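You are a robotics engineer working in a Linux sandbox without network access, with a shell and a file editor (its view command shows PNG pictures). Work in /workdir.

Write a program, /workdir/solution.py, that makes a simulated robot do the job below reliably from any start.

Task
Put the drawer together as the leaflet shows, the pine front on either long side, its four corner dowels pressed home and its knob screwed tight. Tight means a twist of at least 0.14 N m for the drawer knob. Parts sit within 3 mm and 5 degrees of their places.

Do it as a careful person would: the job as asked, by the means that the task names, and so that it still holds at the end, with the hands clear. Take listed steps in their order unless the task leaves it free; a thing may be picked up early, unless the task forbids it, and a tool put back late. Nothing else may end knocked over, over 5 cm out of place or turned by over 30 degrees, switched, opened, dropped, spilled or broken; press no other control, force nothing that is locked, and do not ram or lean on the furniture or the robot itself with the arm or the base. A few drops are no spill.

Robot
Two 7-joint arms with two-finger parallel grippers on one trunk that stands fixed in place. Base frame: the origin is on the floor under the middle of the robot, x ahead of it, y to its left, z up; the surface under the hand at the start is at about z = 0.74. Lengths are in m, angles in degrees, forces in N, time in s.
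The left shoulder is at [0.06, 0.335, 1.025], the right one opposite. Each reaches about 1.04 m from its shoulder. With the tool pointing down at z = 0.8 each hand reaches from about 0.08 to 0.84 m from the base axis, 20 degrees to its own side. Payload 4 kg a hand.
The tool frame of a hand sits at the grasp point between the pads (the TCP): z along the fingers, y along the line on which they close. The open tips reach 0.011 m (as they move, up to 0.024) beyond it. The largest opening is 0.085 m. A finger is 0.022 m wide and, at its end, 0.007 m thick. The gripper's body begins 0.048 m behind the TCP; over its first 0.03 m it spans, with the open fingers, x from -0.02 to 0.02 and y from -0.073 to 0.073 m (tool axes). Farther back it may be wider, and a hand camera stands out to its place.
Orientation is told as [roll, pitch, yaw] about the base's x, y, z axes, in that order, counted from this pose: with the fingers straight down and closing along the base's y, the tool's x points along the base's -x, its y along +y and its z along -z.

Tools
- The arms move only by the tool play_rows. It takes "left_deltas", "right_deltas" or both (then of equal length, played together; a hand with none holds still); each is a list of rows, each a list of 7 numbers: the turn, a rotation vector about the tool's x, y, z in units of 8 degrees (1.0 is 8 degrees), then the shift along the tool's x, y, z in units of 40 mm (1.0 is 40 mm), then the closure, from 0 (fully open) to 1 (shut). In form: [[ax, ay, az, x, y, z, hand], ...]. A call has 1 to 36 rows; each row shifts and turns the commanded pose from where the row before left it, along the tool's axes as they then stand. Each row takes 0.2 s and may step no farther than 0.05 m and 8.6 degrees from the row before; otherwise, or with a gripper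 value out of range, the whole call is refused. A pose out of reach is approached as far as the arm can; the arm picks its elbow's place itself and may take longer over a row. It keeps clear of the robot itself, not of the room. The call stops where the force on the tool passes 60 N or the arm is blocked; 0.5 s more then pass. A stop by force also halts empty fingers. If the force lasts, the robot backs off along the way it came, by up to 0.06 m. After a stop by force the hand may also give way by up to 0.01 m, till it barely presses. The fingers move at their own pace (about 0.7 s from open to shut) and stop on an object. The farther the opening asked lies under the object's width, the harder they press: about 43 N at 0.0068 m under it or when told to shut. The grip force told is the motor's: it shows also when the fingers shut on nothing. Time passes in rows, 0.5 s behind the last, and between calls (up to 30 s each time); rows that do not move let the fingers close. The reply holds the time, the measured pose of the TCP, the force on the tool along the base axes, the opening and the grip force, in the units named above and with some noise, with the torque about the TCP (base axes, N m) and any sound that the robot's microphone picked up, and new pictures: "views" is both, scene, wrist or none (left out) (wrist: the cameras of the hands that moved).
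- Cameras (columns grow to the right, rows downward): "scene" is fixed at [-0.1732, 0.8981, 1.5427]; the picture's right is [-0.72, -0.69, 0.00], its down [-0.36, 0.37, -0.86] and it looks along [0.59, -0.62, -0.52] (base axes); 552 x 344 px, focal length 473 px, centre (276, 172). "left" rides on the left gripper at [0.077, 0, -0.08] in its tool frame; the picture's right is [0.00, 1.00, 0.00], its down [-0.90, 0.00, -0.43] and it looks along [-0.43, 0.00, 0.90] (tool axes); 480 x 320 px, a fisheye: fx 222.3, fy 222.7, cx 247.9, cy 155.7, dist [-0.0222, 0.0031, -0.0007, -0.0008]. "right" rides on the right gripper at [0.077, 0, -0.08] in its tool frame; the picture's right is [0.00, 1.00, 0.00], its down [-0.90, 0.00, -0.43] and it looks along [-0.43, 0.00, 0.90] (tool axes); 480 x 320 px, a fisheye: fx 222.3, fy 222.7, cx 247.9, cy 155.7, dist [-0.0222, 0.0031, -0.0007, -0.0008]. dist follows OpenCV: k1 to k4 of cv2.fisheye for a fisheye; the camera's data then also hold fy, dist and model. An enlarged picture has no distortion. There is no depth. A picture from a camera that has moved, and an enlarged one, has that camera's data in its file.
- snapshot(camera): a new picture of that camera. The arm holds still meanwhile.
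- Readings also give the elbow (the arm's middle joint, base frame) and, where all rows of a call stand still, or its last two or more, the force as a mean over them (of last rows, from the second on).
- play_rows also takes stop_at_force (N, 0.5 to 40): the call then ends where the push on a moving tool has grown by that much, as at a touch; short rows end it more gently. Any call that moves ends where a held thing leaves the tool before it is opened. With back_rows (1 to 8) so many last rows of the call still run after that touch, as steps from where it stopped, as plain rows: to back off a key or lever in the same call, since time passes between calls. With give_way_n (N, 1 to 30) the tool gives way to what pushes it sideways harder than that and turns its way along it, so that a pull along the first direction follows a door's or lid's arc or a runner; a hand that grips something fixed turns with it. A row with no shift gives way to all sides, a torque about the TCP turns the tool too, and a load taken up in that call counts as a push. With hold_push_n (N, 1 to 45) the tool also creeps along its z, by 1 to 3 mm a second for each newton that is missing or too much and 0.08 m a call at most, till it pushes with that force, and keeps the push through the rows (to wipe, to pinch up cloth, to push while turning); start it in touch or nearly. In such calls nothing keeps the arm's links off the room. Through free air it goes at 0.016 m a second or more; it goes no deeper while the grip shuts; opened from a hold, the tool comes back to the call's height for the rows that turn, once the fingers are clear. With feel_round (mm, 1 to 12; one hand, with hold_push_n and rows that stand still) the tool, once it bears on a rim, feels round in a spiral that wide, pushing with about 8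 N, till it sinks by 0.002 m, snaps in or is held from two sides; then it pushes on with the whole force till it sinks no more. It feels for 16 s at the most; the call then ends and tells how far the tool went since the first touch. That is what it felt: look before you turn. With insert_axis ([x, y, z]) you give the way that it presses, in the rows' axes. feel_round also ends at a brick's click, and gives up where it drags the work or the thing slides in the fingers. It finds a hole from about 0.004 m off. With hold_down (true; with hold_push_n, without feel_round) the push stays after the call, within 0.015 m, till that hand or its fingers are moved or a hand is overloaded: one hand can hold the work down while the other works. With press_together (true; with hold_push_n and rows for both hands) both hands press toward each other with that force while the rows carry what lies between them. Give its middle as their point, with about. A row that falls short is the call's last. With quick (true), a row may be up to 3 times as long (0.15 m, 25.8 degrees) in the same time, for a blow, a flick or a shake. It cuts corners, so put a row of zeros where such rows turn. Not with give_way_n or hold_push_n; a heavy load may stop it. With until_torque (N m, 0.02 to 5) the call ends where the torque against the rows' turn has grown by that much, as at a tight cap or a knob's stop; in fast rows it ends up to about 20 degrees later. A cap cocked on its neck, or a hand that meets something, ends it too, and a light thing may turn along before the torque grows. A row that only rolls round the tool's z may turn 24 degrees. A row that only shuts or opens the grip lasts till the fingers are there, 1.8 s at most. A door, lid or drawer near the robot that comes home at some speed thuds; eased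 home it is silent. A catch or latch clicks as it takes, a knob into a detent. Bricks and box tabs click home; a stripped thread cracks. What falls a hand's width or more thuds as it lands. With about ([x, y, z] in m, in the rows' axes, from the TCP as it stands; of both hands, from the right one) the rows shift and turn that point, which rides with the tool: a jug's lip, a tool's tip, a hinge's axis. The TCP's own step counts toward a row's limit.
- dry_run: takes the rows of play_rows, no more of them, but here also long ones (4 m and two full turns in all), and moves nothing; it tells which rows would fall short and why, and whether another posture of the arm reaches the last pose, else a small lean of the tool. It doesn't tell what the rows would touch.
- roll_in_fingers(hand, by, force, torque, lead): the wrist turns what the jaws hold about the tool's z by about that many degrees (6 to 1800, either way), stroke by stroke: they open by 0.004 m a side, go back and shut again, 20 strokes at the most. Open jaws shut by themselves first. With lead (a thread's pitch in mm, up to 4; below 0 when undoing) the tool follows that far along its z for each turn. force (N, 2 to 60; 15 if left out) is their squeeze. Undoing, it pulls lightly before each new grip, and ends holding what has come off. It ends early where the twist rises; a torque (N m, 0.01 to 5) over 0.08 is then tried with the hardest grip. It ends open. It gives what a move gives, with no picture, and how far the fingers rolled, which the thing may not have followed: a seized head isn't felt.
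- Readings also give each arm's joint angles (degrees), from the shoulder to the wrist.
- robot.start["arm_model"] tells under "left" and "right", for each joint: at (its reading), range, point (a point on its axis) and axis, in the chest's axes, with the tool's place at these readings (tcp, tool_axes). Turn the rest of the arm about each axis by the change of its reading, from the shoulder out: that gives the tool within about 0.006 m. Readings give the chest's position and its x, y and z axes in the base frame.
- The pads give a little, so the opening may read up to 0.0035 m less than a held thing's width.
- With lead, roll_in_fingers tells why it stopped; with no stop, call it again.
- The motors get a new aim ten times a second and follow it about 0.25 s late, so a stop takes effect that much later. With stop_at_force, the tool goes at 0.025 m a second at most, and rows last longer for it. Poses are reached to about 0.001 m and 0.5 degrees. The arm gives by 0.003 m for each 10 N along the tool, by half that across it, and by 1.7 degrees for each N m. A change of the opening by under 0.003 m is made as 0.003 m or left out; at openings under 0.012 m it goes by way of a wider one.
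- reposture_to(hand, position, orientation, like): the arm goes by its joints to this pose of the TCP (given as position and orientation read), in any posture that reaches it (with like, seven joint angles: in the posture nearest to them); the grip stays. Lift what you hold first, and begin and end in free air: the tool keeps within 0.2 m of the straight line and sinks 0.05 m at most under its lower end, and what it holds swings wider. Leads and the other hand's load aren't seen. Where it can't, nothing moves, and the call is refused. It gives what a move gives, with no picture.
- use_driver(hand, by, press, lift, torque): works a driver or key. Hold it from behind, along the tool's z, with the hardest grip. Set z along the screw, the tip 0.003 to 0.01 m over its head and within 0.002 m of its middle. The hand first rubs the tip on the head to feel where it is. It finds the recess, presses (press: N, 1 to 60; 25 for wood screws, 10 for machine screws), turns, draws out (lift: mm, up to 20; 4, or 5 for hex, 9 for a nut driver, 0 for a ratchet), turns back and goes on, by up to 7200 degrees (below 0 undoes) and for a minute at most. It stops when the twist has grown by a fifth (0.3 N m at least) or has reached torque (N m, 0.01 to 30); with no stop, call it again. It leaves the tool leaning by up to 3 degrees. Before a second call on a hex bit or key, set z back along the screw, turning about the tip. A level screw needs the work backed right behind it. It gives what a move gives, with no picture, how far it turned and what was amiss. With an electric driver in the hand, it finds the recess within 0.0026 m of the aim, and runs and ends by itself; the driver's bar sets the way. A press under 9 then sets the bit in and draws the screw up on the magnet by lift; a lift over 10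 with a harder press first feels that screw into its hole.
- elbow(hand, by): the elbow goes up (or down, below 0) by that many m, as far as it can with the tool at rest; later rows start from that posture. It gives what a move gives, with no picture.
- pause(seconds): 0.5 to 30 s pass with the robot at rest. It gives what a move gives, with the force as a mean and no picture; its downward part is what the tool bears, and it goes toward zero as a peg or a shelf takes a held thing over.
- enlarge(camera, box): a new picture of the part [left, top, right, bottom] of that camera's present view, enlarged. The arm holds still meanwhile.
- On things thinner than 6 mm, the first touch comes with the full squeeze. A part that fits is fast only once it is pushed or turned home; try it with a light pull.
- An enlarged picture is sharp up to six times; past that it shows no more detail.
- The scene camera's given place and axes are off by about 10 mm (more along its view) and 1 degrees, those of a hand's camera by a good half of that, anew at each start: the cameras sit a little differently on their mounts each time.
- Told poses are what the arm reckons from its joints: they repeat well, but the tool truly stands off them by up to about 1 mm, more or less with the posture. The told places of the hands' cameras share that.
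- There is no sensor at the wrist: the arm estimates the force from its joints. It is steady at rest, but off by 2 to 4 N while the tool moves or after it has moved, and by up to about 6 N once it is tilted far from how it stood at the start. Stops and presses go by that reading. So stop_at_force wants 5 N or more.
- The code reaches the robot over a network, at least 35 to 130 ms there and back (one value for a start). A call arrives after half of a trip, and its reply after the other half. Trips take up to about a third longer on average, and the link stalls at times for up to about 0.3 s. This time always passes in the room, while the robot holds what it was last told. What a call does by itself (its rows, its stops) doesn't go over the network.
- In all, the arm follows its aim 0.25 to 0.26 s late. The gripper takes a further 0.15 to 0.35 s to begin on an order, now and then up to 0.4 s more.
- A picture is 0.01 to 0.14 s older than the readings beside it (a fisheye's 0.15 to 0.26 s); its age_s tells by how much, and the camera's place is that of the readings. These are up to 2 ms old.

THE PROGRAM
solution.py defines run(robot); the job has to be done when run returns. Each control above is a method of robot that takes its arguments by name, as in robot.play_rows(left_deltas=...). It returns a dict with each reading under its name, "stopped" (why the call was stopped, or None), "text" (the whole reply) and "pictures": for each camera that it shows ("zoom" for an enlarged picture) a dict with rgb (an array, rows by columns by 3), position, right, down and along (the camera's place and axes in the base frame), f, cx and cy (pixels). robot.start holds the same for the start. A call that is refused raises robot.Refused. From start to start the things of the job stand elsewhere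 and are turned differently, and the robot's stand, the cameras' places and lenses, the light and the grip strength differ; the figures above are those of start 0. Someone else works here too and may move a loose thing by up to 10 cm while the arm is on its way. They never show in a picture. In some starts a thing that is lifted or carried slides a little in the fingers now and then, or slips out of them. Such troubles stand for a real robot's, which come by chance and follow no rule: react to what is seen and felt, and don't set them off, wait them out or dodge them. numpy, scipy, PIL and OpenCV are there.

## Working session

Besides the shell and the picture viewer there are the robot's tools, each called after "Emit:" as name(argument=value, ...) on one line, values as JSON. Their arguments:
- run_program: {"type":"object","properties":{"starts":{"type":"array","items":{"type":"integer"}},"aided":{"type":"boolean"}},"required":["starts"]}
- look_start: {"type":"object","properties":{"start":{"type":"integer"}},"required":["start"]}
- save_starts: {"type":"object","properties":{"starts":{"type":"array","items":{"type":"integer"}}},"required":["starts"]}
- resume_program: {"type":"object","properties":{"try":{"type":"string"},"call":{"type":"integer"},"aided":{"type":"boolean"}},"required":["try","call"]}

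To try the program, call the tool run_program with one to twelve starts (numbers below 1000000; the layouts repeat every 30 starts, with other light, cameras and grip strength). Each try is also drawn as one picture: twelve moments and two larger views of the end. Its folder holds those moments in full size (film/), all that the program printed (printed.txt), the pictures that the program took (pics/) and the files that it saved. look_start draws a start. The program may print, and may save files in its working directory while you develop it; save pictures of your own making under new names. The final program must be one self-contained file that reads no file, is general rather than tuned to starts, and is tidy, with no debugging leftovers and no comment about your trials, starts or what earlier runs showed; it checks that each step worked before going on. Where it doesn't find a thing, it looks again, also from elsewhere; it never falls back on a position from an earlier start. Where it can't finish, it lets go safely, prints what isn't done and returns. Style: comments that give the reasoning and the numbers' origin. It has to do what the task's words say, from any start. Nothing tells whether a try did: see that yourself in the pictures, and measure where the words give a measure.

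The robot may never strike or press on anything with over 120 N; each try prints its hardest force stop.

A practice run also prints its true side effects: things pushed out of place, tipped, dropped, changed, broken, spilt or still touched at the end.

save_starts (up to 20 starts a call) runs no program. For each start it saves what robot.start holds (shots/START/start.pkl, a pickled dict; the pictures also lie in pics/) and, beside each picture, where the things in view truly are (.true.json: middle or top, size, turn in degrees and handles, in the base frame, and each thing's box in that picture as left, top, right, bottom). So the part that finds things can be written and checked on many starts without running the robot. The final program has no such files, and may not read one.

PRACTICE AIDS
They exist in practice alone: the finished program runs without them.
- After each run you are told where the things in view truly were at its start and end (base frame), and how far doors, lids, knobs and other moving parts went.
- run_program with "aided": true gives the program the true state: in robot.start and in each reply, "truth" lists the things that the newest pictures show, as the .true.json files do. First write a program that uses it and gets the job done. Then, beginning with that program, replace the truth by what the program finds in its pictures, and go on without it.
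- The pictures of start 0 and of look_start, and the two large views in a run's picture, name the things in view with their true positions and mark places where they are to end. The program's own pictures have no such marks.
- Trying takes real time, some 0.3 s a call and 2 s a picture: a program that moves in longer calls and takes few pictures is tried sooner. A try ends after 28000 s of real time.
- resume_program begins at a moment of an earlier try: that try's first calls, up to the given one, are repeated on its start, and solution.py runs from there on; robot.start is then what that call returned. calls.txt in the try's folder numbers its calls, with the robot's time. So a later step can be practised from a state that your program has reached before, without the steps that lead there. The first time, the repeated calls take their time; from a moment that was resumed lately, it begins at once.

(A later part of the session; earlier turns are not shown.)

```bash
cd /workdir && cat src/g_scene.py
```

```text
# ---------------------------------------------------------------- what is where

class Mishap(Exception):
    """A step did not go as planned; the robot looks again and tries anew."""


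class Part(Thing):
    """`seat`: its pose in the drawer. Heights over the seat, along its z: `entry`, where it can first
    touch the drawer, and `release`, where the fingers let go. `slot`: its place on the board, where it is sought first."""

    def __init__(self, name, shape, seat, entry, release, slot):
        super().__init__(name, shape, None)
        self.seat, self.entry, self.release, self.slot = seat, entry * MM, release * MM, slot
        self.lost = self.seated = self.jammed = False
        self.refusals = 0
        self.fumbles = []       # places at which it was reached for in vain

    def misses(self, pose):
        return sum(norm(place - pose[:3, 3]) < 0.01 for place in self.fumbles)


def kit():
    """The parts in the leaflet's order. The front goes on the robot's side, where its knob can be turned."""
    return [Part("right side", SIDE, place(0, -109, 24), 10, 0, place(135, 267, 18)),
            Part("left side", SIDE, place(0, 109, 24, 180), 10, 0, place(135, 315, 18, 180)),
            Part("back", BACK, place(64, 0, 24, 90), 24, 0, place(55, -240, 18)),
            Part("front", FRONT, place(-64, 0, 24, -90), 24, 0, place(55, -310, 9) @ turn("x", -90)),
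            *[Part(f"dowel {n + 1}", DOWEL, place(64 * sx, 109 * sy, 28), 41.5, 19, place(125 + 25 * sx, 193 + 19 * sy, 16.5))
              for n, (sx, sy) in enumerate(SIGNS[2:] + SIGNS[:2])],
            *[Part(f"long divider {n + 1}", LONG, place(x, 0, 22, 90), 48, 0, place(55, y, 16)) for n, (x, y) in enumerate(((30, -160), (-30, -198)))],
            *[Part(f"short divider {n + 1}", SHORT, place(0, y, 22), 48, 0, place(-30, 201 + 38 * n, 16)) for n, y in enumerate((-76, -26, 26, 76))],
            Part("trough", TROUGH, place(0, 0, 37, 90), 16, 6, place(150, 0, 0, 90)),
            Part("knob", KNOB, place(-82, 0, 24) @ turn("y", -90), 11, 4.8, place(-70, 160, 3))]


Sighting = namedtuple("Sighting", "view marks pixels")      # points of the board's frame, and where a picture shows them
HELD_DOWN_BY = {SIDE: (BACK, FRONT), BACK: (DOWEL,), FRONT: (DOWEL,), LONG: (SHORT,), SHORT: (TROUGH,), TROUGH: ()}


def corners_of(thing, margin=0.0):
    return carry(thing.pose, skin(thing.shape.bounds[None] + [[-margin], [margin]], 1.0))


def levelled(pose, height):
    return shift(*pose[:2, 3], height) @ turn("z", heading(pose[:3, 0]))


def toward(azimuth, elevation):
    return (turn("z", azimuth) @ turn("y", -elevation))[:3, 0]


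class Scene:
    """Keeps track of the things on the table, and moves the hands round them."""

    def __init__(self, robot):
        readings = dict(robot.start)
        self.hands = [Hand(robot, readings, name) for name in ("left", "right")]
        self.lenses = {hand: View(robot.start["pictures"][hand.name], hand, []) for hand in self.hands}
        self.parts = kit()
        self.bottom, self.board, self.racks = Thing("bottom", BOTTOM, None), Thing("board", BOARD, None), Thing("racks", RACKS, None)
        self.loads = {}     # hand: (part, its pose in the tool's frame)

    def other(self, hand):
        return self.hands[hand is self.hands[0]]

    def things(self, *left_out):
        for hand, (part, held) in self.loads.items():
            part.pose = hand.pose @ held
        return [thing for thing in [self.board, self.racks, self.bottom] + [part for part in self.parts if not part.lost] if thing not in left_out]

    def ground(self, *left_out):
        return Ground(self.things(*left_out, *[part for part, _ in self.loads.values()]), self.board.pose)

    def drawer(self):
        return [self.bottom] + [part for part in self.parts if part.seated and isinstance(part.shape, Blocks)]

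    # ---- moving

    def rest_pose(self, hand):
        return aiming([0.36, 0.42 * hand.side, 1.0], 0)

    def course(self, hand, goal, ground, width=0.0):
        """The height at which the hand and its load clear all that lies on the way to `goal`, and whether the other hand is in that way."""
        points, berth, other = hull_at(max(width, hand.width)).points, 0.03, self.other(hand)
        if hand in self.loads:
            part, held = self.loads[hand]
            points, berth = np.r_[points, carry(held, part.shape.points[::3])], 0.016
        route = np.array([hand.aim, *hand.route(hand.aim, goal)])
        height = (route[:, 2, 3] + berth - ground.gap(route, points, 2)).max()
        path = [up(max(0, height - pose[2, 3])) @ pose for pose in route[1:]] + [goal]
        return height, any(clash(other.aim, other.width, pose, points, 0.035) or arms_meet(hand, pose, other, other.aim) for pose in path)

    def travel(self, hand, goal, width=None, yielding=True, ground=None):
        """Takes the hand over everything in the way to `goal`; the other hand steps aside if need be."""
        ground, other = ground or self.ground(), self.other(hand)
        for attempt in range(3):
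            height, blocked = self.course(hand, goal, ground, width or 0.0)
            if blocked and yielding:
                self.park(other, ground)
            if width is not None and ground.gap(hand.aim, hull_at(width).points, 1) < 0:       # no room to open here
                hand.go(up(max(0, height - hand.aim[2, 3])) @ hand.aim)
            start = up(max(0, height - hand.aim[2, 3])) @ hand.aim
            stopped = hand.travel(goal, height, width=width, rest=2)
            if stopped:     # with a joint at its end, the way back is the only sure one
                self.check(hand, SHORT_OF not in stopped and stopped)
                hand.travel(start, height)
            hand.raise_elbow()
            hand.reckon()
            if not stopped and (attempt == 2 or not hand.wound):
                return
            if stopped and "other arm" in stopped:
                other.raise_elbow()
                if yielding:
                    self.park(other, ground)
            elif attempt < 2:
                self.unwind(hand)
        hand.failures.append(goal)
        raise Mishap(f"the {hand.name} arm cannot get there")

    def arrives(self, hand, vantage, ground=None):
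        """Whether the open hand got to a place to look from; one of those less does no harm."""
        try:
            self.travel(hand, vantage, OPENING, ground=ground)
        except Mishap:
            return False
        return True

    def park(self, hand, ground=None):
        self.travel(hand, self.rest_pose(hand), yielding=False, ground=ground)

    def unwind(self, hand):
        """Takes up the usual posture again. On the way the tool may stray by 0.2 m and sink by 0.05 m, so that is done at the place of rest."""
        rest = self.rest_pose(hand)
        hand.travel(rest, max(rest[2, 3], hand.aim[2, 3] + 0.03))
        try:
            if hand.aim[2, 3] > rest[2, 3] - 0.04:
                hand.reposture(rest)
        except hand.robot.Refused as refusal:
            log("REFUSED", refusal)

    @staticmethod
    def check(hand, stopped):
        if stopped:
            raise Mishap(f"the {hand.name} hand was stopped: {stopped}")

    # ---- looking

    def look(self, hand, points=None):
        """A picture by the hand's camera, enlarged round `points` (six times at most)."""
        if points is None:
            return View(hand.call("snapshot", camera=hand.name)["pictures"][hand.name], hand, self.hands)
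        lens = self.lenses[hand].through(hand.pose @ hand.mount @ CAMERA)
        size = np.array(lens.image.shape[1::-1])
        pixels = np.clip(lens.project(points), 0, size)
        half = np.clip(np.ptp(pixels, axis=0).max() / 2 + 4, 40, size[1] / 2)
        middle = np.clip((pixels.min(0) + pixels.max(0)) / 2, half, size - half)
        frame = [int(corner) for corner in np.r_[middle - half, middle + half]]
        return View(hand.call("enlarge", camera=hand.name, box=frame)["pictures"]["zoom"], hand, self.hands)

    def find_bottom(self):
        """The bottom is the one light rectangle of its size on dark ground. Sought in a wide picture,
        redrawn as from straight above at 2 mm a pixel, on a table that is about 0.74 m high."""
        xs, ys, level = np.arange(0.25, 1.0, 0.002), np.arange(-0.55, 0.55, 0.002), 0.764
        points = np.stack(np.meshgrid(xs, ys, [level], indexing="ij"), -1)[:, :, 0]
        unknown = Ground([], shift(0.7, 0, level + 0.1))       # till the kit has been seen, it is taken to stand 0.1 m high everywhere
        for hand, x, y in zip(self.hands[::-1] * 2, (0.47, 0.47, 0.55, 0.55), (-0.05, 0.05, -0.25, 0.25)):
            for mover, goal in ((self.other(hand), self.rest_pose(self.other(hand))), (hand, aiming([x, y, 1.03], 0, 25))):
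                self.travel(mover, goal, OPENING, ground=unknown)
            view = self.look(hand)
            pixels = view.project(points)
            red, _, blue = np.moveaxis(view.sample(pixels), -1, 0)
            woody = (np.log(np.maximum(red - 0.5 * blue, 25)) - np.log(25)) * view.shows(pixels)
            matches, yaws = [], np.arange(-45, 46, 2)
            for yaw in yaws:
                x, y = np.tensordot(turn("z", -yaw)[:2, :2], np.mgrid[-75:76, -75:76] * 2, 1)
                rim = np.maximum(abs(x) - 70, abs(y) - 115)
                inner, outer = rim < -2, (rim > 2) & (rim < 14)
                matches.append(cv2.filter2D(woody, -1, inner / inner.sum() - outer / outer.sum()))
            yaws, places, found = yaws[np.argmax(matches, 0)].ravel(), points.reshape(-1, 3), []
            for peak in pick_apart(np.argsort(-np.max(matches, 0).ravel()), places / 0.08, 5):
                guess = Thing("bottom", BOTTOM, shift(*places[peak]) @ turn("z", yaws[peak]))
                pose = fit([guess], [], [view], guess.pose, [4, 4, 3, 0.3, 0.3, 1.5]) @ guess.pose
                expected, share = evidence([guess.at(pose)], [], [view])
                found.append((share * (expected > 40), pose))
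            share, pose = max(found, key=lambda result: result[0])
            if share > 0.55:
                return levelled(pose, level)
        raise Mishap("the drawer's bottom is not to be seen")

    def views_round_bottom(self, corners):
        for hand in self.hands[::-1]:
            for twist, tilt, distance in ((0, 12, 0.27), (70, 5, 0.24), (50, 45, 0.23), (0, 48, 0.25), (-50, 45, 0.23), (-70, 5, 0.24), (0, -5, 0.21)):
                pose = aiming([0, 0, 0], heading(self.bottom.middle - hand.shoulder) + twist, tilt) @ CAMERA @ turn("x", 8)
                pose[:3, 3] = self.bottom.middle - distance * pose[:3, 2]
                pose = pose @ turn("x", -8) @ inv(CAMERA)
                if strain(hand, pose) < 6 and self.arrives(hand, pose):
                    yield self.look(hand, carry(self.bottom.pose, corners * 1.2))

    def sighting(self, thing, others, view, marks, nudges, doubt):
        """A list with the pixels at which a view shows `marks` of the board's frame, going by the edges of `thing`; empty if these do not show."""
        poses = [fit([thing.at(guess)], others, [view], guess @ shift(*marks.mean(0)), [doubt] * 3 + [doubt / 7.5] * 2 + [doubt / 5], 60) @ guess
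                 for guess in nudges @ thing.pose]
        (expected, share), pose = max(((evidence([thing.at(pose)], others, [view]), pose) for pose in poses), key=lambda result: result[0][1])
        return [Sighting(view, marks, view.project(carry(pose, marks)))] * bool(share > 0.62 and expected > 40)

    def calibrate(self):
        """The cameras sit some millimetres off on their mounts, and the joints' zeros some tenths of a degree.
        Both follow from views of the bottom with the hands turned and tilted in different ways."""
        corners = skin(BOTTOM.bounds[None] * [1, 1, 0], 1.0)
        # Two cameras that are not yet calibrated may disagree by 25 mm, which is more than one fit bridges.
        nudges = np.array([shift(x, y) for x, y in itertools.product((-0.016, 0, 0.016), repeat=2)])
        sightings = [found for view in self.views_round_bottom(corners) for found in self.sighting(self.bottom, [], view, corners, nudges, 6)]
        if min(sum(found.view.name == hand.name for found in sightings) for hand in self.hands) < 3:
            raise Mishap("the cameras could not be calibrated")
        self.adjust(sightings)
        # Cameras that are turned about the vertical pass for a turned bottom; the racks at the board's ends tell the two apart.
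        for middle in np.array([[55, -240, 5], [55, 240, 5]]) * MM:
            for view in self.views_round(carry(self.board.pose, middle), 0.15):
                sightings += self.sighting(self.racks, self.things(self.racks), view, middle + corners * 0.7, np.eye(4)[None], 2.5)
        self.adjust(sightings)

    def adjust(self, sightings):
        """Sets the cameras' mounts, the joints' zeros and the board's pose so that all sightings agree."""
        def unpack(x):      # millimetres and degrees
            left, right, board = (motion(x[k:k + 6] * [MM, MM, MM, 1, 1, 1]) for k in (0, 6, 12))
            mounts = {"left": about(CAMERA[:3, 3], left), "right": about(CAMERA[:3, 3], right)}
            return mounts, self.board.pose @ board, {"left": x[18:25], "right": x[25:]}

        def misfit(x):
            mounts, board, zeros = unpack(x)
            errors = [view.through(motion(zeros[view.name] @ view.levers) @ view.told @ mounts[view.name] @ view.lens).project(carry(board, marks)) - pixels
                      for view, marks, pixels in sightings]
            return np.r_[np.ravel(errors) / 0.7, x / doubt]

        doubt = np.array(([6] * 3 + [1] * 3) * 2 + [20, 20, 10, 0.1, 0.1, 3] + [0.1] * 14)
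        rough = least_squares(misfit, 0 * doubt, loss="soft_l1", x_scale=doubt).x
        mounts, pose, zeros = unpack(least_squares(misfit, rough, loss="cauchy", f_scale=2, x_scale=doubt).x)       # this shuts a false sighting out
        for hand in self.hands:
            hand.mount, hand.zeros = mounts[hand.name], zeros[hand.name]
            hand.reckon()
        self.lay_out(levelled(pose, pose[2, 3]))

    def lay_out(self, pose):
        """Expects the kit on a board at `pose`; the surveys then check each part."""
        self.board.pose = self.racks.pose = self.bottom.pose = pose
        for part in self.parts:
            part.pose = pose @ part.slot

    def register(self, views, anchors, doubt):
        """Corrects each view's camera by things whose places are known. That takes out what the arms misreckon in
        that posture: `doubt` mm and a sixth as many degrees, or a shift of three times that if it fits clearly better."""
        others = self.things(*anchors)

        def corrected(view):
            near, far = (view.through(inv(fit(anchors, others, [view], view.camera, [reach] * 3 + [doubt / 6] * 3, starts)) @ view.camera)
                         for reach, starts in ((doubt, 20), (3 * doubt, 200)))
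            (expected, plain), (_, bold) = (evidence(anchors, others, [guess]) for guess in (near, far))
            return far if bold - plain > max(0.06, 4 / (expected + 1)) else near

        return [corrected(view) for view in views]

    def follow(self, anchors, riders, views, frame, doubt):
        """Moves `riders` if the views show `anchors` clearly better some millimetres away."""
        others = self.things(*anchors)

        def shown(move, some=views):
            return evidence([thing.at(move @ thing.pose) for thing in anchors], others, some)

        def refit(guess):
            move = fit([thing.at(guess @ thing.pose) for thing in anchors], others, views, guess @ frame, doubt, 80) @ guess
            pose = move @ self.bottom.pose
            if doubt[2] > 1 and abs(carry(pose, skin(BOTTOM.bounds[None] * [1, 1, 0], 1.0))[:, 2] - self.board.middle[2]).max() < 3 * MM:
                move = levelled(pose, self.board.middle[2]) @ inv(self.bottom.pose)       # a stop would raise it by 6 mm
            return shown(move)[1], move

        expected, before = shown(np.eye(4))
        after, move = refit(np.eye(4))
        if after < 0.5 and expected > 100:      # one fit bridges some 5 mm
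            found = [refit(shift(x, y)) for x, y in itertools.product((-0.009, 0, 0.009), repeat=2) if x or y]
            after, move = max([(after, move)] + [result for result in found if result[0] > max(0.5, after + 0.15)], key=lambda result: result[0])
        # If a view loses by the move, it is the cameras that disagree.
        agreed = all(np.prod(shown(move, [view])) > 0.8 * np.prod(shown(np.eye(4), [view])) - 2 for view in views)
        log("  follow", anchors[0].name, dp(move @ frame, frame), np.round([expected, before * 100, after * 100]), "" if agreed else "VETO")
        if agreed and after - before > max(0.06, 15 / (expected + 1)):
            for thing in riders:
                thing.pose = move @ thing.pose

    def follow_drawer(self, views, frame, doubt):
        self.follow(self.drawer(), [self.bottom] + [part for part in self.parts if part.seated], views, frame, doubt)

    def view_from(self, centre, radius, slants, favoured):
        """A list with an enlarged picture of a region, taken from one of the directions `slants`
        by the hand that gets there best; it is empty if neither does."""
        ground, options = self.ground(), []
        for hand in self.hands if len(slants) else []:
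            poses, cost = vantages(hand, centre, centre + max(0.2, 1.9 * radius) * slants, ground)
            cost += norm(poses[:, :3, 3] - hand.aim[:3, 3], axis=1) - 30 * unit((poses @ CAMERA)[:, :3, 3] - centre) @ favoured
            options += [(cost.min(), hand, poses[cost.argmin()])] if len(cost) else []
        if not options:
            return []
        _, hand, pose = min(options, key=lambda option: option[0])
        if norm((self.other(hand).aim[:3, 3] - centre)[:2]) < radius + 0.08:       # it would hide things
            self.park(self.other(hand))
        region = centre + np.vstack([circle(radius, z, 12) for z in (-0.01, min(radius / 2, 0.045))])
        return [self.look(hand, region)] if self.arrives(hand, pose, ground) else []

    def views_round(self, centre, radius):
        views = []
        for azimuth in (180, 270, 0, 90):
            slants = np.array([toward(azimuth + aside, elevation) for elevation in (50, 60, 70, 80) for aside in (-25, 0, 25)])
            views += self.view_from(centre, radius, slants, toward(azimuth, 55))
        return views

    def survey(self, centre, radius=0.15):
        """Looks at a region from four sides: seeks the lost parts there, and makes sure that the others are where they were."""
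        views = self.views_round(centre, radius)
        if len(views) < 2:
            return
        # The board can slide on the table. The drawer can slide between its stops, or ride up on one.
        self.follow([self.racks], [self.board, self.racks] + [part for part in self.parts if not part.seated], views, self.board.pose, [2, 2, 0.01, 0.01, 0.01, 0.6])
        self.follow_drawer(views, self.bottom.pose, [2, 2, 2, 0.9, 1.2, 0.6])
        views = self.register(views, [thing for thing in self.things(self.board) if isinstance(thing.shape, Blocks)], 0.6)
        near = [part for part in self.parts if not part.lost and not self.fixed(part) and norm((part.middle - centre)[:2]) < radius]
        self.seek([part for part in self.parts if part.lost], views)       # first, since these may lie on the others
        for part in near:
            self.confirm(part, views)
        self.seek([part for part in near if part.lost], views)

    def fixed(self, part):
        """Whether a part is in its seat and cannot have left it."""
        return part.seated and (isinstance(part.shape, Turned) or any(other.seated and other.shape in HELD_DOWN_BY[part.shape] for other in self.parts))

    def haunts(self, part, views=()):
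        """The slots and seats of all parts of this shape, less those that the views show to be empty."""
        kin = [other for other in self.parts if other.shape is part.shape]
        return [self.board.pose @ other.slot for other in kin] + [self.seat(other) for other in kin if not self.gapes(other, views)]

    def seek(self, parts, views):
        for part in parts:
            hints = self.haunts(part, views)
            pose, share = search(part, views, self.things(), self.ground(), hints)
            if isinstance(part.shape, Turned) and share > 0.35:
                pose, share = self.seek_closely(part, pose, views, hints)
            if share > 0.5:
                part.pose, part.lost = pose, False

    def seek_closely(self, part, pose, views, hints):
        """A dowel or the knob is too small to show well in wide pictures; a find counts once a close one bears it out."""
        for _ in range(3):
            slants = np.array([toward(azimuth, elevation) for azimuth in range(0, 360, 20) for elevation in (45, 60, 75)])
            slants = slants[cast(self.things(), pose[:3, 3] + [0, 0, 3 * MM], slants)[1] < 0]
            closer, aimed = self.view_from(pose[:3, 3], 0.03, slants, [0, 0, -0.1]), pose[:3, 3]
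            views = views + closer
            pose, share = search(part, views, self.things(), self.ground(), [pose, *hints])
            if share < 0.35 or not closer:
                return pose, share
            if norm(pose[:3, 3] - aimed) < 0.015:
                return pose, share * (evidence([part.at(pose)], self.things(), closer)[1] > 0.45)
        return pose, 0.0

    def gapes(self, part, views):
        """Whether a dowel's hole is empty. Its rim passes for a dowel's; but it has a third of the brightness of the wood round it, a dowel two thirds."""
        if part.shape is not DOWEL:
            return False
        points, contrasts = carry(self.seat(part), np.r_[circle(1.2, 21.8, 8), circle(4.8, 20, 16)] * MM), []
        for view in views:
            pixels, rays = view.project(points), points - view.eye
            free = view.shows(pixels) & (cast(self.things(part) + view.hands, view.eye, unit(rays))[0] > norm(rays, axis=1) - 2 * MM)
            if free[:9].all() and free.mean() > 0.8:
                logs = np.log(view.sample(pixels[:, None])[:, 0] + 12).mean(1)
                contrasts.append(np.median(logs[:9]) - np.median(logs[9:][free[9:]]))
        return bool(contrasts) and np.mean(contrasts) < -0.68

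    def confirm(self, part, views):
        """Refits a part near where it should be. Parts that are there show 70 to 90 % of their edges."""
        others = self.things(part)
        pose = fit([part], others, views, part.pose, [1.5, 1.5, 1.5, 2, 1, 1], 20) @ part.pose
        (_, before), (expected, share) = (evidence([part.at(guess)], others, views) for guess in (part.pose, pose))
        if expected < 5:
            return
        if max(before, share) < (0.55 if len(views) > 1 and not part.seated else 0.42):
            part.lost, part.seated = True, False
        elif not part.seated or (self.off_seat(part, pose) > 3 * MM and share > before + 0.2):
            part.pose, part.seated = pose, False

    def seat(self, part, height=0.0):
        return self.bottom.pose @ part.seat @ up(height)

    def height(self, part):
        return (inv(self.seat(part)) @ part.pose)[2, 3]

    def off_seat(self, part, pose, height=0.0):
        """How far the part's farthest end is from where it belongs."""
        ends = skin(part.shape.bounds[None] * ([0, 0, 1] if isinstance(part.shape, Turned) else 1), 1.0)
        return min(norm(carry(pose, ends) - carry(self.seat(part, height) @ twin, ends), axis=1).max() for twin in part.shape.twins)
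```

```bash
cd /workdir && cat src/h_job.py
```

```text
# ---------------------------------------------------------------- the job

PITCH = 0.8 * MM      # of the knob's thread, from how far it advances in a turn
TIGHT = 0.22          # N m: the 0.14 asked for, and the scatter of the readings


def cheapest(choices):
    return min(choices, key=lambda choice: choice[0], default=None)


class Job(Scene):

    def prepare(self):
        self.lay_out(self.find_bottom())
        self.calibrate()
        for y in (-230, 0, 240):
            self.survey((self.board.pose @ place(55, y, 0))[:3, 3], 0.17)

    def free_spot(self, y=0):
        """On the bare table between the board and the robot."""
        return (self.board.pose @ place(-190, y, -24))[:3, 3]

    # ---- taking

    def fetch(self, part):
        """Gets the part into a hand, in a grip by which it can go in; returns that grip's Choice."""
        if part.misses(part.pose) == 2 and not stands_in(part.pose, self.haunts(part)):
            self.shove(part)
            raise Mishap(f"the {part.name} had to be shoved to where it can be taken")
        shape, ground = part.shape, self.ground(part)
        sunk = -ground.gap(part.pose, shape.points, 3)[0]
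        if 0 < sunk < 3 * MM:       # the pictures put it a little inside what it lies on
            part.pose = up(sunk) @ part.pose
        here = lying(part, ground)
        # At these tilts a hand's camera sees both what it holds and where that goes.
        there = Station([self.seat(part, part.release) @ twin for twin in shape.twins], ground, {KNOB: 50, DOWEL: 0}.get(shape, 20))
        direct, relay = cheapest(choice for hand in self.hands for choice in rank(hand, shape, [here, there], allowed=fit_for_work(shape))), None
        if not direct or direct.cost > 12:
            spot = self.free_spot() + [0, 0, 0.08]
            relay = cheapest(plan for hand in self.hands for plan in handovers(hand, self.other(hand), shape, here, there, spot))
        if relay and (not direct or relay[0] + 4 < direct.cost):
            _, first, second, pose = relay
            self.pick(part, first)
            self.hand_over(part, first, second, pose)
            return second
        if direct:
            self.pick(part, direct)
            return direct
        self.turn_over(part, here)
        raise Mishap(f"the {part.name} had to be moved for a better grip")

    def turn_over(self, part, here):
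        """Takes the part by any grip and lays it on the free table, as handily as that grip allows."""
        flat = [turn("x", 90), turn("x", 270)]
        attitudes = {DOWEL: [[turn("y", 90)]], KNOB: [[np.eye(4)], [turn("y", 70)], [turn("y", 90)]], TROUGH: [[np.eye(4)], flat]}.get(part.shape, [flat])
        # A hand reaches farther if it leans; a part that stands high enough for a deep grip can be pinched 10 degrees askew.
        tall = np.ptp(corners_of(part)[:, 2]) > 15 * MM and isinstance(part.shape, Blocks)
        askew = here._replace(poses=[part.pose @ turn("x", roll) for roll in (-10, 10)])
        for rests, source in itertools.product(attitudes, [here, askew][:1 + tall]):
            poses = np.array([shift(*self.free_spot(y)) @ turn("z", yaw) @ rest for y in (-90, 90) for yaw in range(0, 360, 30) for rest in rests])
            poses[:, 2, 3] += 3 * MM - here.ground.gap(poses, part.shape.points)
            stations, allowed = [source, Station(poses, here.ground, None)], grips(part.shape).firm > 6 * MM * (source is askew)
            choice = cheapest(choice for hand in self.hands for choice in rank(hand, part.shape, stations, 1, 0.2, allowed))
            if choice:
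                self.pick(part, choice)
                return self.set_down(choice.hand, choice.tools[1])
        self.shove(part)

    def shove(self, part):
        """Moves a part that no grip can reach out of its corner, with a fingertip."""
        ground, rest = self.ground(), self.ground(part)
        part.fumbles.append(part.middle)
        knob = self.parts[-1]       # it is light, and may be pushed along if it bars the way
        strokes = list(strokes_into_open(part, rest, self.hands))
        strokes += [(cost + 3, stroke) for cost, stroke in strokes_into_open(part, self.ground(part, knob), self.hands)]
        # An open hand can straddle a wall, where a shut one has no room.
        plan = cheapest(plan for hand in self.hands for width in (0.0, 0.07) for plan in shoves(hand, width, part, strokes, ground, rest))
        if not plan:
            raise Mishap(f"there is no room to grip the {part.name}")
        hand = plan.hand
        hand.failures.append(plan.tool)       # should one more shove be needed, it is a different one
        self.travel(hand, up(0.06) @ plan.tool, plan.width)
        roomy = rest.gap(plan.tool, hull_at(plan.width).points, 1)[0] > 0
        self.check(hand, hand.settle(up(0.012 if roomy else 0.055) @ plan.tool))
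        hand.go(up(-4 * MM * plan.on_top) @ plan.tool, step=0.004, stop_at_force=6)
        if hand.miss(plan.tool)[0][2] < 2.5 * MM:
            if plan.on_top:     # some 5 N
                hand.go(up(-3 * MM) @ hand.aim, rest=1)
            hand.go(shift(*plan.stroke) @ hand.aim, step=0.004, stop_at_force=10)
            part.pose = shift(*plan.stroke) @ part.pose
        part.lost = True
        hand.withdraw(0.06)

    def reach_for(self, part, choice):
        hand, goal, before = choice.hand, choice.tools[0], part.middle
        back = way_in(goal)
        self.travel(hand, shift(*0.045 * back) @ goal, choice.width + 2 * choice.spares[0])
        # The part may have been moved since it was last seen.
        self.confirm(part, [self.look(hand, corners_of(part, 0.01))])
        if part.lost or norm(part.middle - before) > 3.5 * MM:
            raise Mishap(f"the {part.name} has moved")
        goal = shift(*part.middle - before) @ goal
        self.check(hand, hand.settle(shift(*0.028 * back) @ goal, 0.1 * choice.spares[0]))
        if hand.go(goal, step=0.004, rest=1, stop_at_force=8) and norm(hand.miss(goal)[0]) > 2 * MM:
            hand.failures.append(goal)
            raise Mishap("the fingers met something")
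        self.grasp(hand, part, goal @ inv(choice.grip), choice.width)

    def pick(self, part, choice):
        part.fumbles.append(part.middle)
        self.reach_for(part, choice)
        part.seated, part.fumbles = False, []
        self.check(choice.hand, choice.hand.go(up(0.02) @ choice.hand.aim, step=0.01))

    def grasp(self, hand, part, pose, width):
        opening, hand.dropped = hand.width, False
        hand.jaws(0)
        # The pads give by up to 3.5 mm.
        if not -3.6 * MM < hand.width - width < 3 * MM:
            hand.failures.append(hand.pose)
            hand.jaws(opening)
            raise Mishap(f"the fingers did not get the {part.name}")
        held = inv(hand.pose) @ pose
        across = carry(held, part.shape.points)[:, 1]
        self.loads[hand] = part, shift(y=-(across.min() + across.max()) / 2) @ held       # the jaws centre it

    def hand_over(self, part, first, second, pose):
        giver, taker = first.hand, second.hand
        self.travel(giver, pose @ first.grip)
        self.things()
        self.travel(taker, part.pose @ second.grip @ up(-0.14), second.width + 0.02, yielding=False)
        try:
            for distance in (0.075, 0.045):
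                self.check(taker, taker.go(part.pose @ second.grip @ up(-distance), rest=2))
                self.sight(giver, [self.look(hand, corners_of(part, 0.01)) for hand in (taker, giver)])
            goal = part.pose @ second.grip
            if clash(giver.pose, first.width + 0.016, goal, hull_at(taker.width).points, 0.0):
                raise Mishap(f"the {part.name} has shifted too far to be handed over")
            self.check(taker, taker.settle(goal @ up(-0.04), 0.7 * MM))
            self.check(taker, taker.go(goal, step=0.004, rest=1, stop_at_force=10))
            self.grasp(taker, part, part.pose, second.width)
        except Mishap:
            taker.go(taker.aim @ up(-0.12), step=0.02)
            self.park(taker)
            raise
        del self.loads[giver]
        giver.jaws(first.width + 0.016)
        self.check(giver, giver.go(giver.aim @ up(-0.12), step=0.02))
        self.park(giver)

    def sight(self, hand, views):
        """Measures anew how the part lies in the hand, where it can slide along the pads and pivot between them."""
        part, _ = self.loads[hand]
        others, frame = self.things(part), hand.pose @ up(tips(hand.width) - 0.01)
        self.still_held(hand)
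        found = []
        for doubt, starts in (([3, 1.2, 3, 0.7, 2.5, 0.7], 80), ([7, 2, 7, 3, 8, 1.5], 400)):
            pose = fit([part], others, views, frame, doubt, starts) @ part.pose
            found.append((evidence([part.at(pose)], others, views)[1], pose))
            if found[-1][0] > 0.65:
                break
        share, pose = max(found, key=lambda result: result[0])
        if share < 0.42:
            raise Mishap(f"the {part.name} is not in the fingers as it should be")
        part.pose, self.loads[hand] = pose, (part, inv(hand.pose) @ pose)

    @staticmethod
    def still_held(hand):
        if not hand.holds:
            raise Mishap(f"the part slipped out of the {hand.name} hand")

    # ---- putting in

    def watch(self, hand, part):
        """Posts the free hand so that its camera sees the part from the side: the working hand's own sees it edge on."""
        other, tool = self.other(hand), hand.aim
        ground = Ground(self.things(), self.board.pose)
        target = (part.middle + self.seat(part)[:3, 3]) / 2
        eyes = [target + distance * toward(azimuth, elevation) for distance in (0.24, 0.29) for azimuth in range(0, 360, 15) for elevation in (30, 40, 50)]
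        poses, cost = vantages(other, target, eyes, ground)
        sight = unit((poses @ CAMERA)[:, :3, 3] - target)
        cost += 8 * (1 - abs(sight @ tool[:3, 1])) ** 2 + 3 * norm(poses[:, :3, 3] - other.aim[:3, 3], axis=1)
        if part.shape is KNOB:      # the drawer would hide it
            cost += 20 * np.maximum(0.2 - sight @ self.seat(part)[:3, 2], 0)
        lowered = shift(*self.seat(part)[:3, 3] - part.middle) @ tool
        for pose in poses[np.argsort(cost)[:200]]:
            if not (any(clash(working, OPENING, pose, hull_at(OPENING).points, 0.04) for working in (tool, lowered, up(0.06) @ tool))
                    or self.course(other, pose, ground, OPENING)[1]):
                return self.travel(other, pose, OPENING, yielding=False, ground=ground)
        hand.failures.append(lowered)
        raise Mishap("there is no place to watch from")

    def close_ups(self, part):
        """Pictures of the part and its seat by both cameras, corrected by what they show of the drawer."""
        points = np.r_[corners_of(part, 0.012), corners_of(part.at(self.seat(part)), 0.022 if isinstance(part.shape, Turned) else 0.012)]
        views = [self.look(hand, points) for hand in self.hands]
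        self.follow_drawer(views, shift(*self.seat(part)[:3, 3]), [3, 3, 0.01, 0.01, 0.01, 0.4])
        return self.register(views, self.drawer(), 1.0)

    def put_in(self, part, choice):
        """Brings the held part over its seat, lines it up by sight and lowers it by touch."""
        hand, axis = choice.hand, self.seat(part)[:3, 2]
        twin = inv(self.seat(part, part.release)) @ choice.tools[-1] @ inv(choice.grip)

        def tool(height):
            return self.seat(part, height) @ twin @ inv(self.loads[hand][1])

        def left_to_go():
            return (hand.pose @ self.loads[hand][1] - self.seat(part, part.release))[:3, 3] @ axis

        # A part may have slid by 6 mm and pivoted by 4 degrees, which is 14 mm at its end.
        self.travel(hand, tool(part.entry + 0.016))
        self.watch(hand, part)
        views = self.close_ups(part)
        self.sight(hand, views)
        if wrong_way_round(part, self.things(part), views):
            raise Mishap(f"the {part.name} is held the wrong way round")
        for _ in range(4):
            for _ in range(4):
                self.check(hand, hand.settle(tool(part.entry + 0.005), 0.7 * MM))
                held = self.loads[hand][1]
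                self.sight(hand, self.close_ups(part))
                if np.ptp([carry(pose, part.shape.points[::7]) for pose in (held, self.loads[hand][1])], axis=0).max() < 2 * MM:
                    break
            self.check(hand, hand.settle(tool(part.entry + 0.002), 0.35 * MM))
            for feel in (False, True):
                if feel:
                    self.feel_round(hand, part)
                depth = max(left_to_go(), 0) + 1.5 * MM
                hand.go(shift(*-depth * axis) @ hand.aim, step=0.002, rest=1, stop_at_force=8)
                self.still_held(hand)
                if left_to_go() > 1.2 * MM:     # it may be home all the same, if it has slid in the fingers
                    self.sight(hand, self.close_ups(part))
                if left_to_go() < 1.5 * MM:
                    return
            # It is straightened only once it is clear: an end that hangs low would hook the drawer.
            self.check(hand, hand.go(shift(*(part.entry - part.release + 0.018 - left_to_go()) * axis) @ hand.aim, step=0.01, rest=2))
            self.sight(hand, self.close_ups(part))
            self.check(hand, hand.go(tool(part.entry + 0.016)))
        hand.failures.append(choice.tools[-1])
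        raise Mishap(f"the {part.name} does not go in")

    def feel_round(self, hand, part):
        """The part bears on a rim; it is moved round, lightly pressed, so that it slips in."""
        frame = self.seat(part)[:3, :3]
        if part.shape is KNOB:      # a small circle that ends where it began, since the stud would take the drawer along
            ring = np.r_[[[0, 0, -2]], circle(0.8, -2, 8), circle(1.4, -2.5, 10), [[0, 0, -2]]] * MM
            hand.go(*[shift(*frame @ offset) @ hand.aim for offset in ring])
        else:
            hand.go(hand.aim, rest=1, hold_push_n=14, feel_round=3, insert_axis=(-frame[:, 2] @ hand.aim[:3, :3]).tolist())
            hand.aim = hand.pose
        self.still_held(hand)

    def let_go(self, hand, width):
        self.things()
        del self.loads[hand]
        hand.jaws(width)
        self.check(hand, hand.go(shift(*0.035 * way_in(hand.aim)) @ hand.aim, step=0.012, rest=2))

    def entered(self, part):
        """Whether the part is on its way into its seat, so that pushing (or turning) alone can bring it home."""
        height = self.height(part)
        return -2.5 * MM < height < part.entry - 2 * MM and self.off_seat(part, part.pose, height) < (3 * MM if isinstance(part.shape, Turned) else 3 * MM + height)

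    def inspect(self, part):
        """Measures a part that has been let go over its seat; returns by how much it stands proud."""
        part.pose = self.seat(part, part.release / 2)
        views, others = self.close_ups(part), self.things(part)
        poses = [fit([part.at(pose)], others, views, pose, [1, 0.7, 3, 1, 1.5, 0.5], 40) @ pose
                 for pose in (self.seat(part, height) for height in np.arange(0, part.release + 0.009, 0.008))]
        share, part.pose = max(((evidence([part.at(pose)], others, views)[1], pose) for pose in poses), key=lambda result: result[0])
        if share < 0.42 or not self.entered(part) or (self.height(part) < 4 * MM and self.gapes(part, views)):
            part.lost = True
            raise Mishap(f"the {part.name} is not in its place")
        return carry(inv(self.seat(part)) @ part.pose, part.shape.bounds * [1, 0, 0])[:, 2].max()

    def presser(self, point):
        """The hand that presses best on `point`, and the pose in which its shut fingertips stand upright there."""
        goals = [(hand, aiming(point + [0, 0, tips(0)], heading(point - hand.shoulder))) for hand in self.hands]
        return cheapest((strain(hand, up(0.02) @ goal) + hand.shunned(goal) + 6 * norm(hand.aim[:3, 3] - point), hand, goal) for hand, goal in goals)[1:]

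    def press(self, hand, goal, force):
        """Pushes straight down at `goal`, in steps, until the force is reached or something snaps."""
        self.travel(hand, up(0.008) @ goal, 0.0)
        unloaded, hand.heard = hand.force[2], ""
        hand.go(up(-0.025) @ goal, step=0.002, stop_at_force=8)
        for _ in range(25):
            pushed, off, lag = hand.force[2] - unloaded, hand.miss(goal)[0] * [1, 1, 0], hand.miss(hand.aim)[0][2]
            if pushed > force - 1.5 or "snap" in hand.heard or norm(off) > 7 * MM:
                break
            # The arm gives by 0.3 to 0.9 mm a newton and counts as blocked from 36 mm on; its own push control gets some 7 N farther.
            if lag > 0.03 and pushed < 43 and hand.go(hand.aim, rest=8, hold_push_n=45):
                break
            # As the arm gives, the fingertips creep outward, which is taken back.
            deeper = np.clip(min(0.35 * MM * (force - pushed), 0.031 - lag), 1.5 * MM, 6 * MM)
            if hand.go(shift(*-off) @ up(-deeper) @ hand.aim, step=0.003, rest=1):
                break
        hand.go(up(0.025) @ goal, step=0.01, rest=2)
        hand.aim = hand.pose

    def push_home(self, part):
        """Presses on the part until it is home: a dowel snaps in over its last millimetre, the others are a loose fit."""
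        for _ in range(3):
            if self.inspect(part) < 1.3 * MM and part.shape is not DOWEL:
                return
            top = carry(part.pose, part.shape.points)
            top = top[top[:, 2] > top[:, 2].max() - 0.5 * MM].mean(0)
            hand, goal = self.presser(top + 0.25 * (part.middle - top) * [1, 1, 0])
            # Push fits take up to 45 N, the reading may be 6 N off, and the robot stops at 60 N.
            self.press(hand, goal, 56 if part.shape is DOWEL else 18)
            if "snap" in hand.heard:
                return
            hand.go(hand.aim, width=0.04)
            self.watch(hand, part)
        if self.inspect(part) > (0.6 if part.shape is DOWEL else 2) * MM:
            part.refusals += 1      # the first time, a better look may show that it is the drawer that has moved
            part.jammed = part.shape is not DOWEL and part.refusals % 2 == 0
            raise Mishap(f"the {part.name} is not home")

    def screw(self, hand, part):
        """Turns the knob by swinging the hand round the stud: 48 mm over the table, the hand cannot lie along it."""
        self.things()
        start, axis, gap = hand.aim, -self.seat(part)[:3, 2], max(0.0, self.height(part))
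        ground = self.ground(part, *[wall for wall in self.parts if wall.shape is FRONT])       # a swing keeps its distance from the front
        del self.loads[hand]
        self.park(self.other(hand))

        def swung(angle, advance):
            return shift(*advance * axis) @ about(carry(start, RIM_IN_HAND), spin(axis * angle)) @ start

        def limit(sign):
            poses = np.array([swung(sign * angle, gap) for angle in range(4, 45, 4)])
            return sign * 4 * np.cumprod((strain(hand, poses) < 7) & (ground.gap(poses, hull_at(0.035).points) > 0)).sum()

        def sweep(a, b, width):
            """Sets the jaws and swings. The hand keeps a little ahead of the thread, and more so till that has caught."""
            advance = min(turned / 360 * PITCH, gap) + (1.0 if turned < 100 else 0.4) * MM
            self.check(hand, hand.go(hand.aim, *[swung(angle, advance) for angle in np.linspace(a, b, abs(b - a) // 8 + 2)[1:]], width=width * MM))
            log("   sweep", turned, width, hand.force, hand.readings[hand.name + "_grasp_force"])
            if width < 26 and not hand.squeezes:
                raise Mishap("the knob is not between the fingers")

        low, high, turned, twists = limit(-1), limit(1), 0, [0, 0, 0]
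        if high - low < 30:
            hand.failures.append(start)
            raise Mishap("there is no room to turn the knob")
        sweep(0, high, 23.5)
        sweep(high, 0, 33)
        # A swing off the stud's axis would drag the drawer about, so the hand centres itself on the freed knob.
        self.confirm(part, [self.look(hand, corners_of(part, 0.012))])
        if part.lost:
            raise Mishap("the knob has come off")
        log("range", low, high, gap, (carry(part.pose, RIM) - carry(start, RIM_IN_HAND)) * 1e3, (carry(part.pose, RIM) - carry(hand.pose, RIM_IN_HAND)) * 1e3)
        start = shift(*carry(part.pose, RIM) - carry(start, RIM_IN_HAND)) @ start
        sweep(0, low, 33)
        while turned < gap / PITCH * 360:
            sweep(low, high, 23.5)
            sweep(high, low, 33)
            turned += high - low
        # The pads slip at 0.01 N m for each newton of squeeze, which spares the thread: 20 mm makes some 35 N.
        while np.mean(twists[-3:]) < TIGHT and len(twists) < 18:
            sweep(low, high, 20 if len(twists) < 12 else 0)
            # The reading jumps by 0.15 N m with each move, so the twist is what goes when the fingers open.
            moment, force = hand.moment, hand.force
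            hand.jaws(0.033)
            twists.append((hand.moment - moment + np.cross(hand.pose[:3, 3] - carry(hand.pose, RIM_IN_HAND), hand.force - force)) @ axis)
            log("twist", round(twists[-1], 2), hand.force - force)
            sweep(high, low, 33)
        sweep(low, 0, 33)
        self.check(hand, hand.go(shift(*-0.02 * axis) @ hand.aim, step=0.012, rest=2))
        self.watch(hand, part)
        proud = self.inspect(part)
        if proud > 1.5 * MM or np.mean(twists[-3:]) < TIGHT:
            part.jammed = proud > max(gap - 0.7 * MM, 3.5 * MM)       # the thread has not caught
            raise Mishap("the knob is not tight")

    # ---- the whole

    def install(self, part):
        if part.jammed or not self.entered(part):
            part.jammed = False
            choice = self.fetch(part)
            hand = choice.hand
            self.put_in(part, choice)
            if part.shape is not KNOB:
                self.let_go(hand, choice.width + 2 * choice.spares[-1])
        elif part.shape is KNOB:
            choice = cheapest(choice for hand in self.hands for choice in rank(hand, KNOB, [lying(part, self.ground(part), 45)], allowed=fit_for_work(KNOB)))
            if not choice:
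                raise Mishap("there is no room to grip the knob")
            hand = choice.hand
            self.reach_for(part, choice)
        else:
            hand, goal = self.presser(part.middle + [0, 0, 0.05])
            self.travel(hand, goal, 0.04)
            self.watch(hand, part)
        if part.shape is KNOB:
            self.screw(hand, part)
        else:
            self.push_home(part)
        part.pose, part.seated = self.seat(part), True

    def set_down(self, hand, goal):
        """Lowers what the hand holds at `goal` until it touches, and lets go."""
        self.travel(hand, up(0.012) @ goal)
        room = self.ground().gap(hand.aim, hull_at(hand.width + 0.012).points)[0]
        hand.go(up(-min(0.018, room - MM)) @ hand.aim, step=0.003, stop_at_force=6)
        part = self.loads[hand][0]
        self.let_go(hand, hand.width + 0.012)
        part.lost = True

    def put_aside(self, hand):
        """Sets what the hand holds on the free table, at the attitude that it has."""
        self.things()
        part, held = self.loads[hand]
        poses = np.array([shift(*self.free_spot(y)) @ turn("z", yaw) @ shift(*-part.middle) @ hand.aim for y in (-120, 0, 120) for yaw in range(0, 360, 20)])
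        poses[:, 2, 3] += 3 * MM - self.ground().gap(poses, np.r_[carry(held, part.shape.points), hull_at(hand.width + 0.012).points])
        self.set_down(hand, poses[(strain(hand, poses) + 20 * poses[:, 2, 3] + hand.shunned(poses)).argmin()])

    def free_hands(self):
        """Whatever a hand still holds is put aside, or else let go where it is; then the hands rise."""
        self.things()
        for hand in self.hands:
            hand.aim = hand.pose
            if hand in self.loads and hand.holds:
                try:
                    part = self.loads[hand][0]
                    if part.shape is not KNOB or not self.entered(part):
                        self.check(hand, hand.go(shift(*0.02 * self.seat(part)[:3, 2]) @ hand.aim, step=0.01))
                        self.put_aside(hand)
                except Mishap:
                    if hand.holds:
                        hand.go(up(-0.08) @ hand.aim, step=0.005, stop_at_force=6)
                    self.things()
            if hand in self.loads:
                self.loads.pop(hand)[0].lost = True
            if hand.squeezes:
                hand.jaws(hand.width + 0.01)
            if hand.aim[2, 3] < self.bottom.middle[2] + 0.12:
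                hand.withdraw(0.06)

    def recover(self, part):
        """Finds out where things lie now: round where the part was, then farther and farther away."""
        self.free_hands()
        self.survey(np.r_[part.middle[:2], self.bottom.middle[2]], 0.11 if isinstance(part.shape, Turned) else 0.15)
        regions = [(self.board.pose @ place(x, y, 0))[:3, 3] for x in (-170, 70) for y in range(-440, 441, 220)]
        for centre in sorted(regions, key=lambda centre: norm(centre - part.middle)):
            if any(other.lost for other in self.parts):
                self.survey(centre, 0.17)
        if part.lost:
            part.fumbles = []

    def assemble(self):
        attempts = dict.fromkeys(self.parts, 0)
        while not all(part.seated for part in self.parts):
            part = next(part for part in self.parts if not part.seated)
            attempts[part] += 1
            if attempts[part] > 14:
                return
            try:
                if part.lost:
                    raise Mishap(f"the {part.name} has not been found")
                self.install(part)
                if all(other.seated for other in self.parts):
                    self.survey(self.bottom.middle, 0.14)
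            except Mishap as mishap:
                print(f"Trying again: {mishap}.")
                try:
                    self.recover(part)
                    attempts[part] += 3 * part.lost
                except Mishap as further:
                    print(f"While looking again: {further}.")


def run(robot):
    job = Job(robot)
    try:
        job.prepare()
        job.assemble()
        job.free_hands()
        for hand in job.hands:
            job.park(hand)
    except Mishap as mishap:
        print(f"Stopped: {mishap}.")
    missing = [part.name for part in job.parts if not part.seated]
    print("Not done: " + ", ".join(missing) + "." if missing else "The drawer is assembled.")
```

```bash
cd /workdir && cat dev/dbg.py; cat dev/ed.py
```

```text
import pickle,os,time,sys,traceback
np.set_printoptions(precision=1,suppress=True,linewidth=220)
LOG=open('log.txt','w'); T0=time.time(); ST=dict(n=0,clock=0,pic=0,truth=[],job=None,dumps=0)
def log(*a):
    print(f"[{ST['n']} {ST['clock']:.0f}s {time.time()-T0:.0f}r]",*a,file=LOG,flush=True)
_call=Hand.call
def call(self,control,**kw):
    j0,p0=self.joints,self.pose; r=_call(self,control,**kw); ST['n']+=1; ST['clock']=r.get('clock',ST['clock'])
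    if r.get('truth'): ST['truth']=r['truth']; ST['truths']=(ST.get('truths',[])+[r['truth']])[-5:]
    if r.get('stopped'): log('   stop',self.name,r['stopped'][:75+99*('blocked' in r['stopped'])],'F',self.force,'w',round(self.width*1e3,1))
    for l in r['text'].splitlines():
        if control!='elbow' and ('heard' in l or 'since the first' in l or 'out of reach' in l): log('   ',l.replace('out of reach, approached as far as the arm can','SHORT')[:150],*([self.joints.round()] if 'reach' in l else []))
    if control in('reposture_to',): log('   ',control,self.name,j0.round(),self.joints.round(),dp(self.pose,p0))
    if ST.get('forces') and control=='play_rows': ST['forces'].append(f'{(self.aim[2,3]-self.pose[2,3])*1e3:.0f}/{self.pose[2,3]*1e3:.1f}:{self.force[0]:.0f},{self.force[1]:.0f},{self.force[2]:.0f}')
    return r
Hand.call=call
def dump(name,**kw):
    pickle.dump(kw,open(name+'.pkl','wb'))
_vi=View.__init__
def _init(self,picture,hand,hands):
    _vi(self,picture,hand,hands); self.tool=hand.pose; self.raw_camera=self.camera
View.__init__=_init
def flat(v):
    return dict(picture=v.picture,camera=v.camera,tool=v.tool,raw_camera=v.raw_camera,name=v.name,hands=[(h.pose,h.shape.width) for h in v.hands],truth=[])
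def dp(a,b):
    return np.r_[(a[:3,3]-b[:3,3])*1e3,spin_of(a@inv(b))]
def desc(P):
    return f"{P[:3,3]*1e3} x{np.round(P[:3,0]*100).astype(int)} z{np.round(P[:3,2]*100).astype(int)}"
def tdesc(h,P):
    s=h.split(P); return f"{h.name} {s[:3]*1e3} lean{s[3:5]} b{s[5+1]:.0f}"
def state(J): return [(t.name,t.pose,getattr(t,'lost',0),getattr(t,'seated',0)) for t in [J.board,J.racks,J.bottom]+J.parts]
def keep(J,tag,views):
    ST['dumps']+=1; n=f"d{ST['dumps']:03d}_{tag}"; dump(n,truths=ST.get('truths'),views=[flat(v) for v in views],state=state(J),hands=[(h.mount,(h.zeros,h.error),h.closure,h.aim) for h in J.hands],loads={h.name:(p.name,H) for h,(p,H) in J.loads.items()}); return n
def wrapm(cls,name,before=None,after=None):
    f=getattr(cls,name)
    def g(self,*a,**k):
        c=before(self,*a,**k) if before else None
        try: r=f(self,*a,**k)
        except Mishap:
            if after: after(self,c,None,*a,**k)
            raise
        if after: after(self,c,r,*a,**k)
        return r
    setattr(cls,name,g)
_ev=evidence
def evidence(t,o,v):
    r=_ev(t,o,v); ST['ev']=np.round([r[0],r[1]*100]); return r
wrapm(Job,'install',lambda J,p:log('INSTALL',p.name,desc(p.pose)))
wrapm(Job,'recover',lambda J,p:log('RECOVER',p.name,repr(sys.exc_info()[1])))
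wrapm(Job,'reach_for',lambda J,p,c:log(' pick',f'cost {c.cost:.1f} w{c.width*1e3:.0f}',np.array(c.spares)*1e3,'grip',desc(c.grip),'|',*[tdesc(c.hand,t) for t in c.tools]))
wrapm(Job,'hand_over',lambda J,p,a,b,P:log(' handover',f'cost {b.cost:.1f}','grip',desc(b.grip),'|',tdesc(a.hand,P@a.grip),tdesc(b.hand,P@b.grip),'|',tdesc(b.hand,b.tools[0])))
wrapm(Job,'grasp',None,lambda J,c,r,h,*a:log('  grasp',round(h.width*1e3,1),h.force))
wrapm(Job,'watch',None,lambda J,c,r,h,p:log('  watch',tdesc(J.other(h),J.other(h).aim)))
wrapm(Job,'sight',lambda J,h,*a:J.loads[h][1],lambda J,c,r,h,v,*a:log('  sight',dp(inv(h.pose)@J.loads[h][0].pose,c),ST['ev'],'rel seat',dp(J.loads[h][0].pose,J.seat(J.loads[h][0]))[:3],keep(J,'sight',v)))
wrapm(Job,'let_go',lambda J,h,w:log('  let go',dp(h.pose@J.loads[h][1],J.seat(J.loads[h][0]))[:3],h.force))
def cu(J,c,r,p): ST['cu']=r
wrapm(Job,'close_ups',None,cu)
wrapm(Job,'inspect',None,lambda J,c,r,p:log('  inspect',r and round(r*1e3,1),dp(p.pose,J.seat(p)),np.round(_ev([p],J.things(p),ST['cu']),2).tolist(),keep(J,'inspect',ST['cu'])))
wrapm(Job,'press',lambda *a:ST.update(forces=['']),lambda J,c,r,h,*a:log('  pressed',h.heard,*ST.pop('forces'),h.joints.round()))
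wrapm(Job,'calibrate',None,lambda J,c,r:log('cal',desc(J.bottom.pose),heading(J.bottom.pose[:3,0]),*[(h.zeros*100).round() for h in J.hands]))
wrapm(Job,'unwind',lambda J,h:log('  UNWIND',tdesc(h,h.aim),h.joints.round()))
def cf(J,c,r,p,v):
    if p.lost or len(v)==1 or abs(dp(p.pose,c)).max()>1.2 or ST['ev'][1]<68: log('  confirm',p.name,'LOST'*p.lost,dp(p.pose,c),ST['ev'],keep(J,'confirm',v) if p.lost and len(v)==1 else '')
wrapm(Job,'confirm',lambda J,p,v:p.pose,cf)
def sk(J,P,v): return keep(J,'seek',v) if P else None
wrapm(Job,'seek',sk,lambda J,c,r,P,v:[log('  seek',p.name,'NOT FOUND' if p.lost else (desc(p.pose),np.round(_ev([p],J.things(p),v),2).tolist()),c) for p in P])
wrapm(Job,'survey',lambda J,c,*a:log(' survey',c*1e3))
def rg(J,c,r,v,*a):
    d=np.array([dp(b.camera,a.camera) for a,b in zip(v,r)])
    if abs(d[:,:3]).max()>2 or abs(d[:,3:]).max()>.4: log('  register',*d)
wrapm(Job,'register',None,rg)
_ww=wrong_way_round
def wrong_way_round(p,o,v):
    if isinstance(p.shape,Blocks): log('  flips',np.array([e*(s-.5) for e,s in (_ev([p.at(p.pose@f)],o,v) for f in FLIPS)]))
    return _ww(p,o,v)
wrapm(Job,'set_down',lambda J,h,g:log(' set down',tdesc(h,g)))
_run=run
def run(robot):
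    try: _run(robot)
    except Exception: log(traceback.format_exc()); print(traceback.format_exc()[-600:])
    log('END')

def resume(robot,run_,tag,done):
    """a Job with the calibration and state stored by an earlier try"""
    robot.start['pictures']={n:robot.snapshot(camera=n)['pictures'][n] for n in('left','right')}
    J=Job(robot); d=pickle.load(open(glob.glob(f'/workdir/runs/{run_}/{tag}*.pkl')[0],'rb'))
    for t,(n,p,l,s) in zip([J.board,J.racks,J.bottom]+J.parts,d['state']): t.pose=p; t.lost=l; t.seated=s
    for h,(m,b,c,a) in zip(J.hands,d.get('hands',[])): h.mount,(h.zeros,h.error),h.closure,h.aim=m,(b if len(b)==2 else (np.zeros(7),shift(*b))),c,a
    for n,(p,H) in d.get('loads',{}).items(): J.loads[J.hands[n=='right']]=([q for q in J.parts if q.name==p][0],H)
    return J,d
import glob
_shoves=shoves
wrapm(Job,'shove',lambda J,p:log(' SHOVE',p.name,(p.middle-J.bottom.middle)*1e3,keep(J,'shove',[])))
def sub(f,a,b,n=1):
    s=open(f).read(); assert s.count(a)==n,(f,a,s.count(a)); open(f,'w').write(s.replace(a,b))
def cut(f,a,b,new):
    s=open(f).read(); i=s.index(a); j=s.index(b,i) if b else len(s); open(f,'w').write(s[:i]+new+s[j:])
A,B,C,D,E,F,G,H=['/workdir/src/'+n+'.py' for n in'a_geom b_hand c_shapes d_vision e_plan f_search g_scene h_job'.split()]
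```

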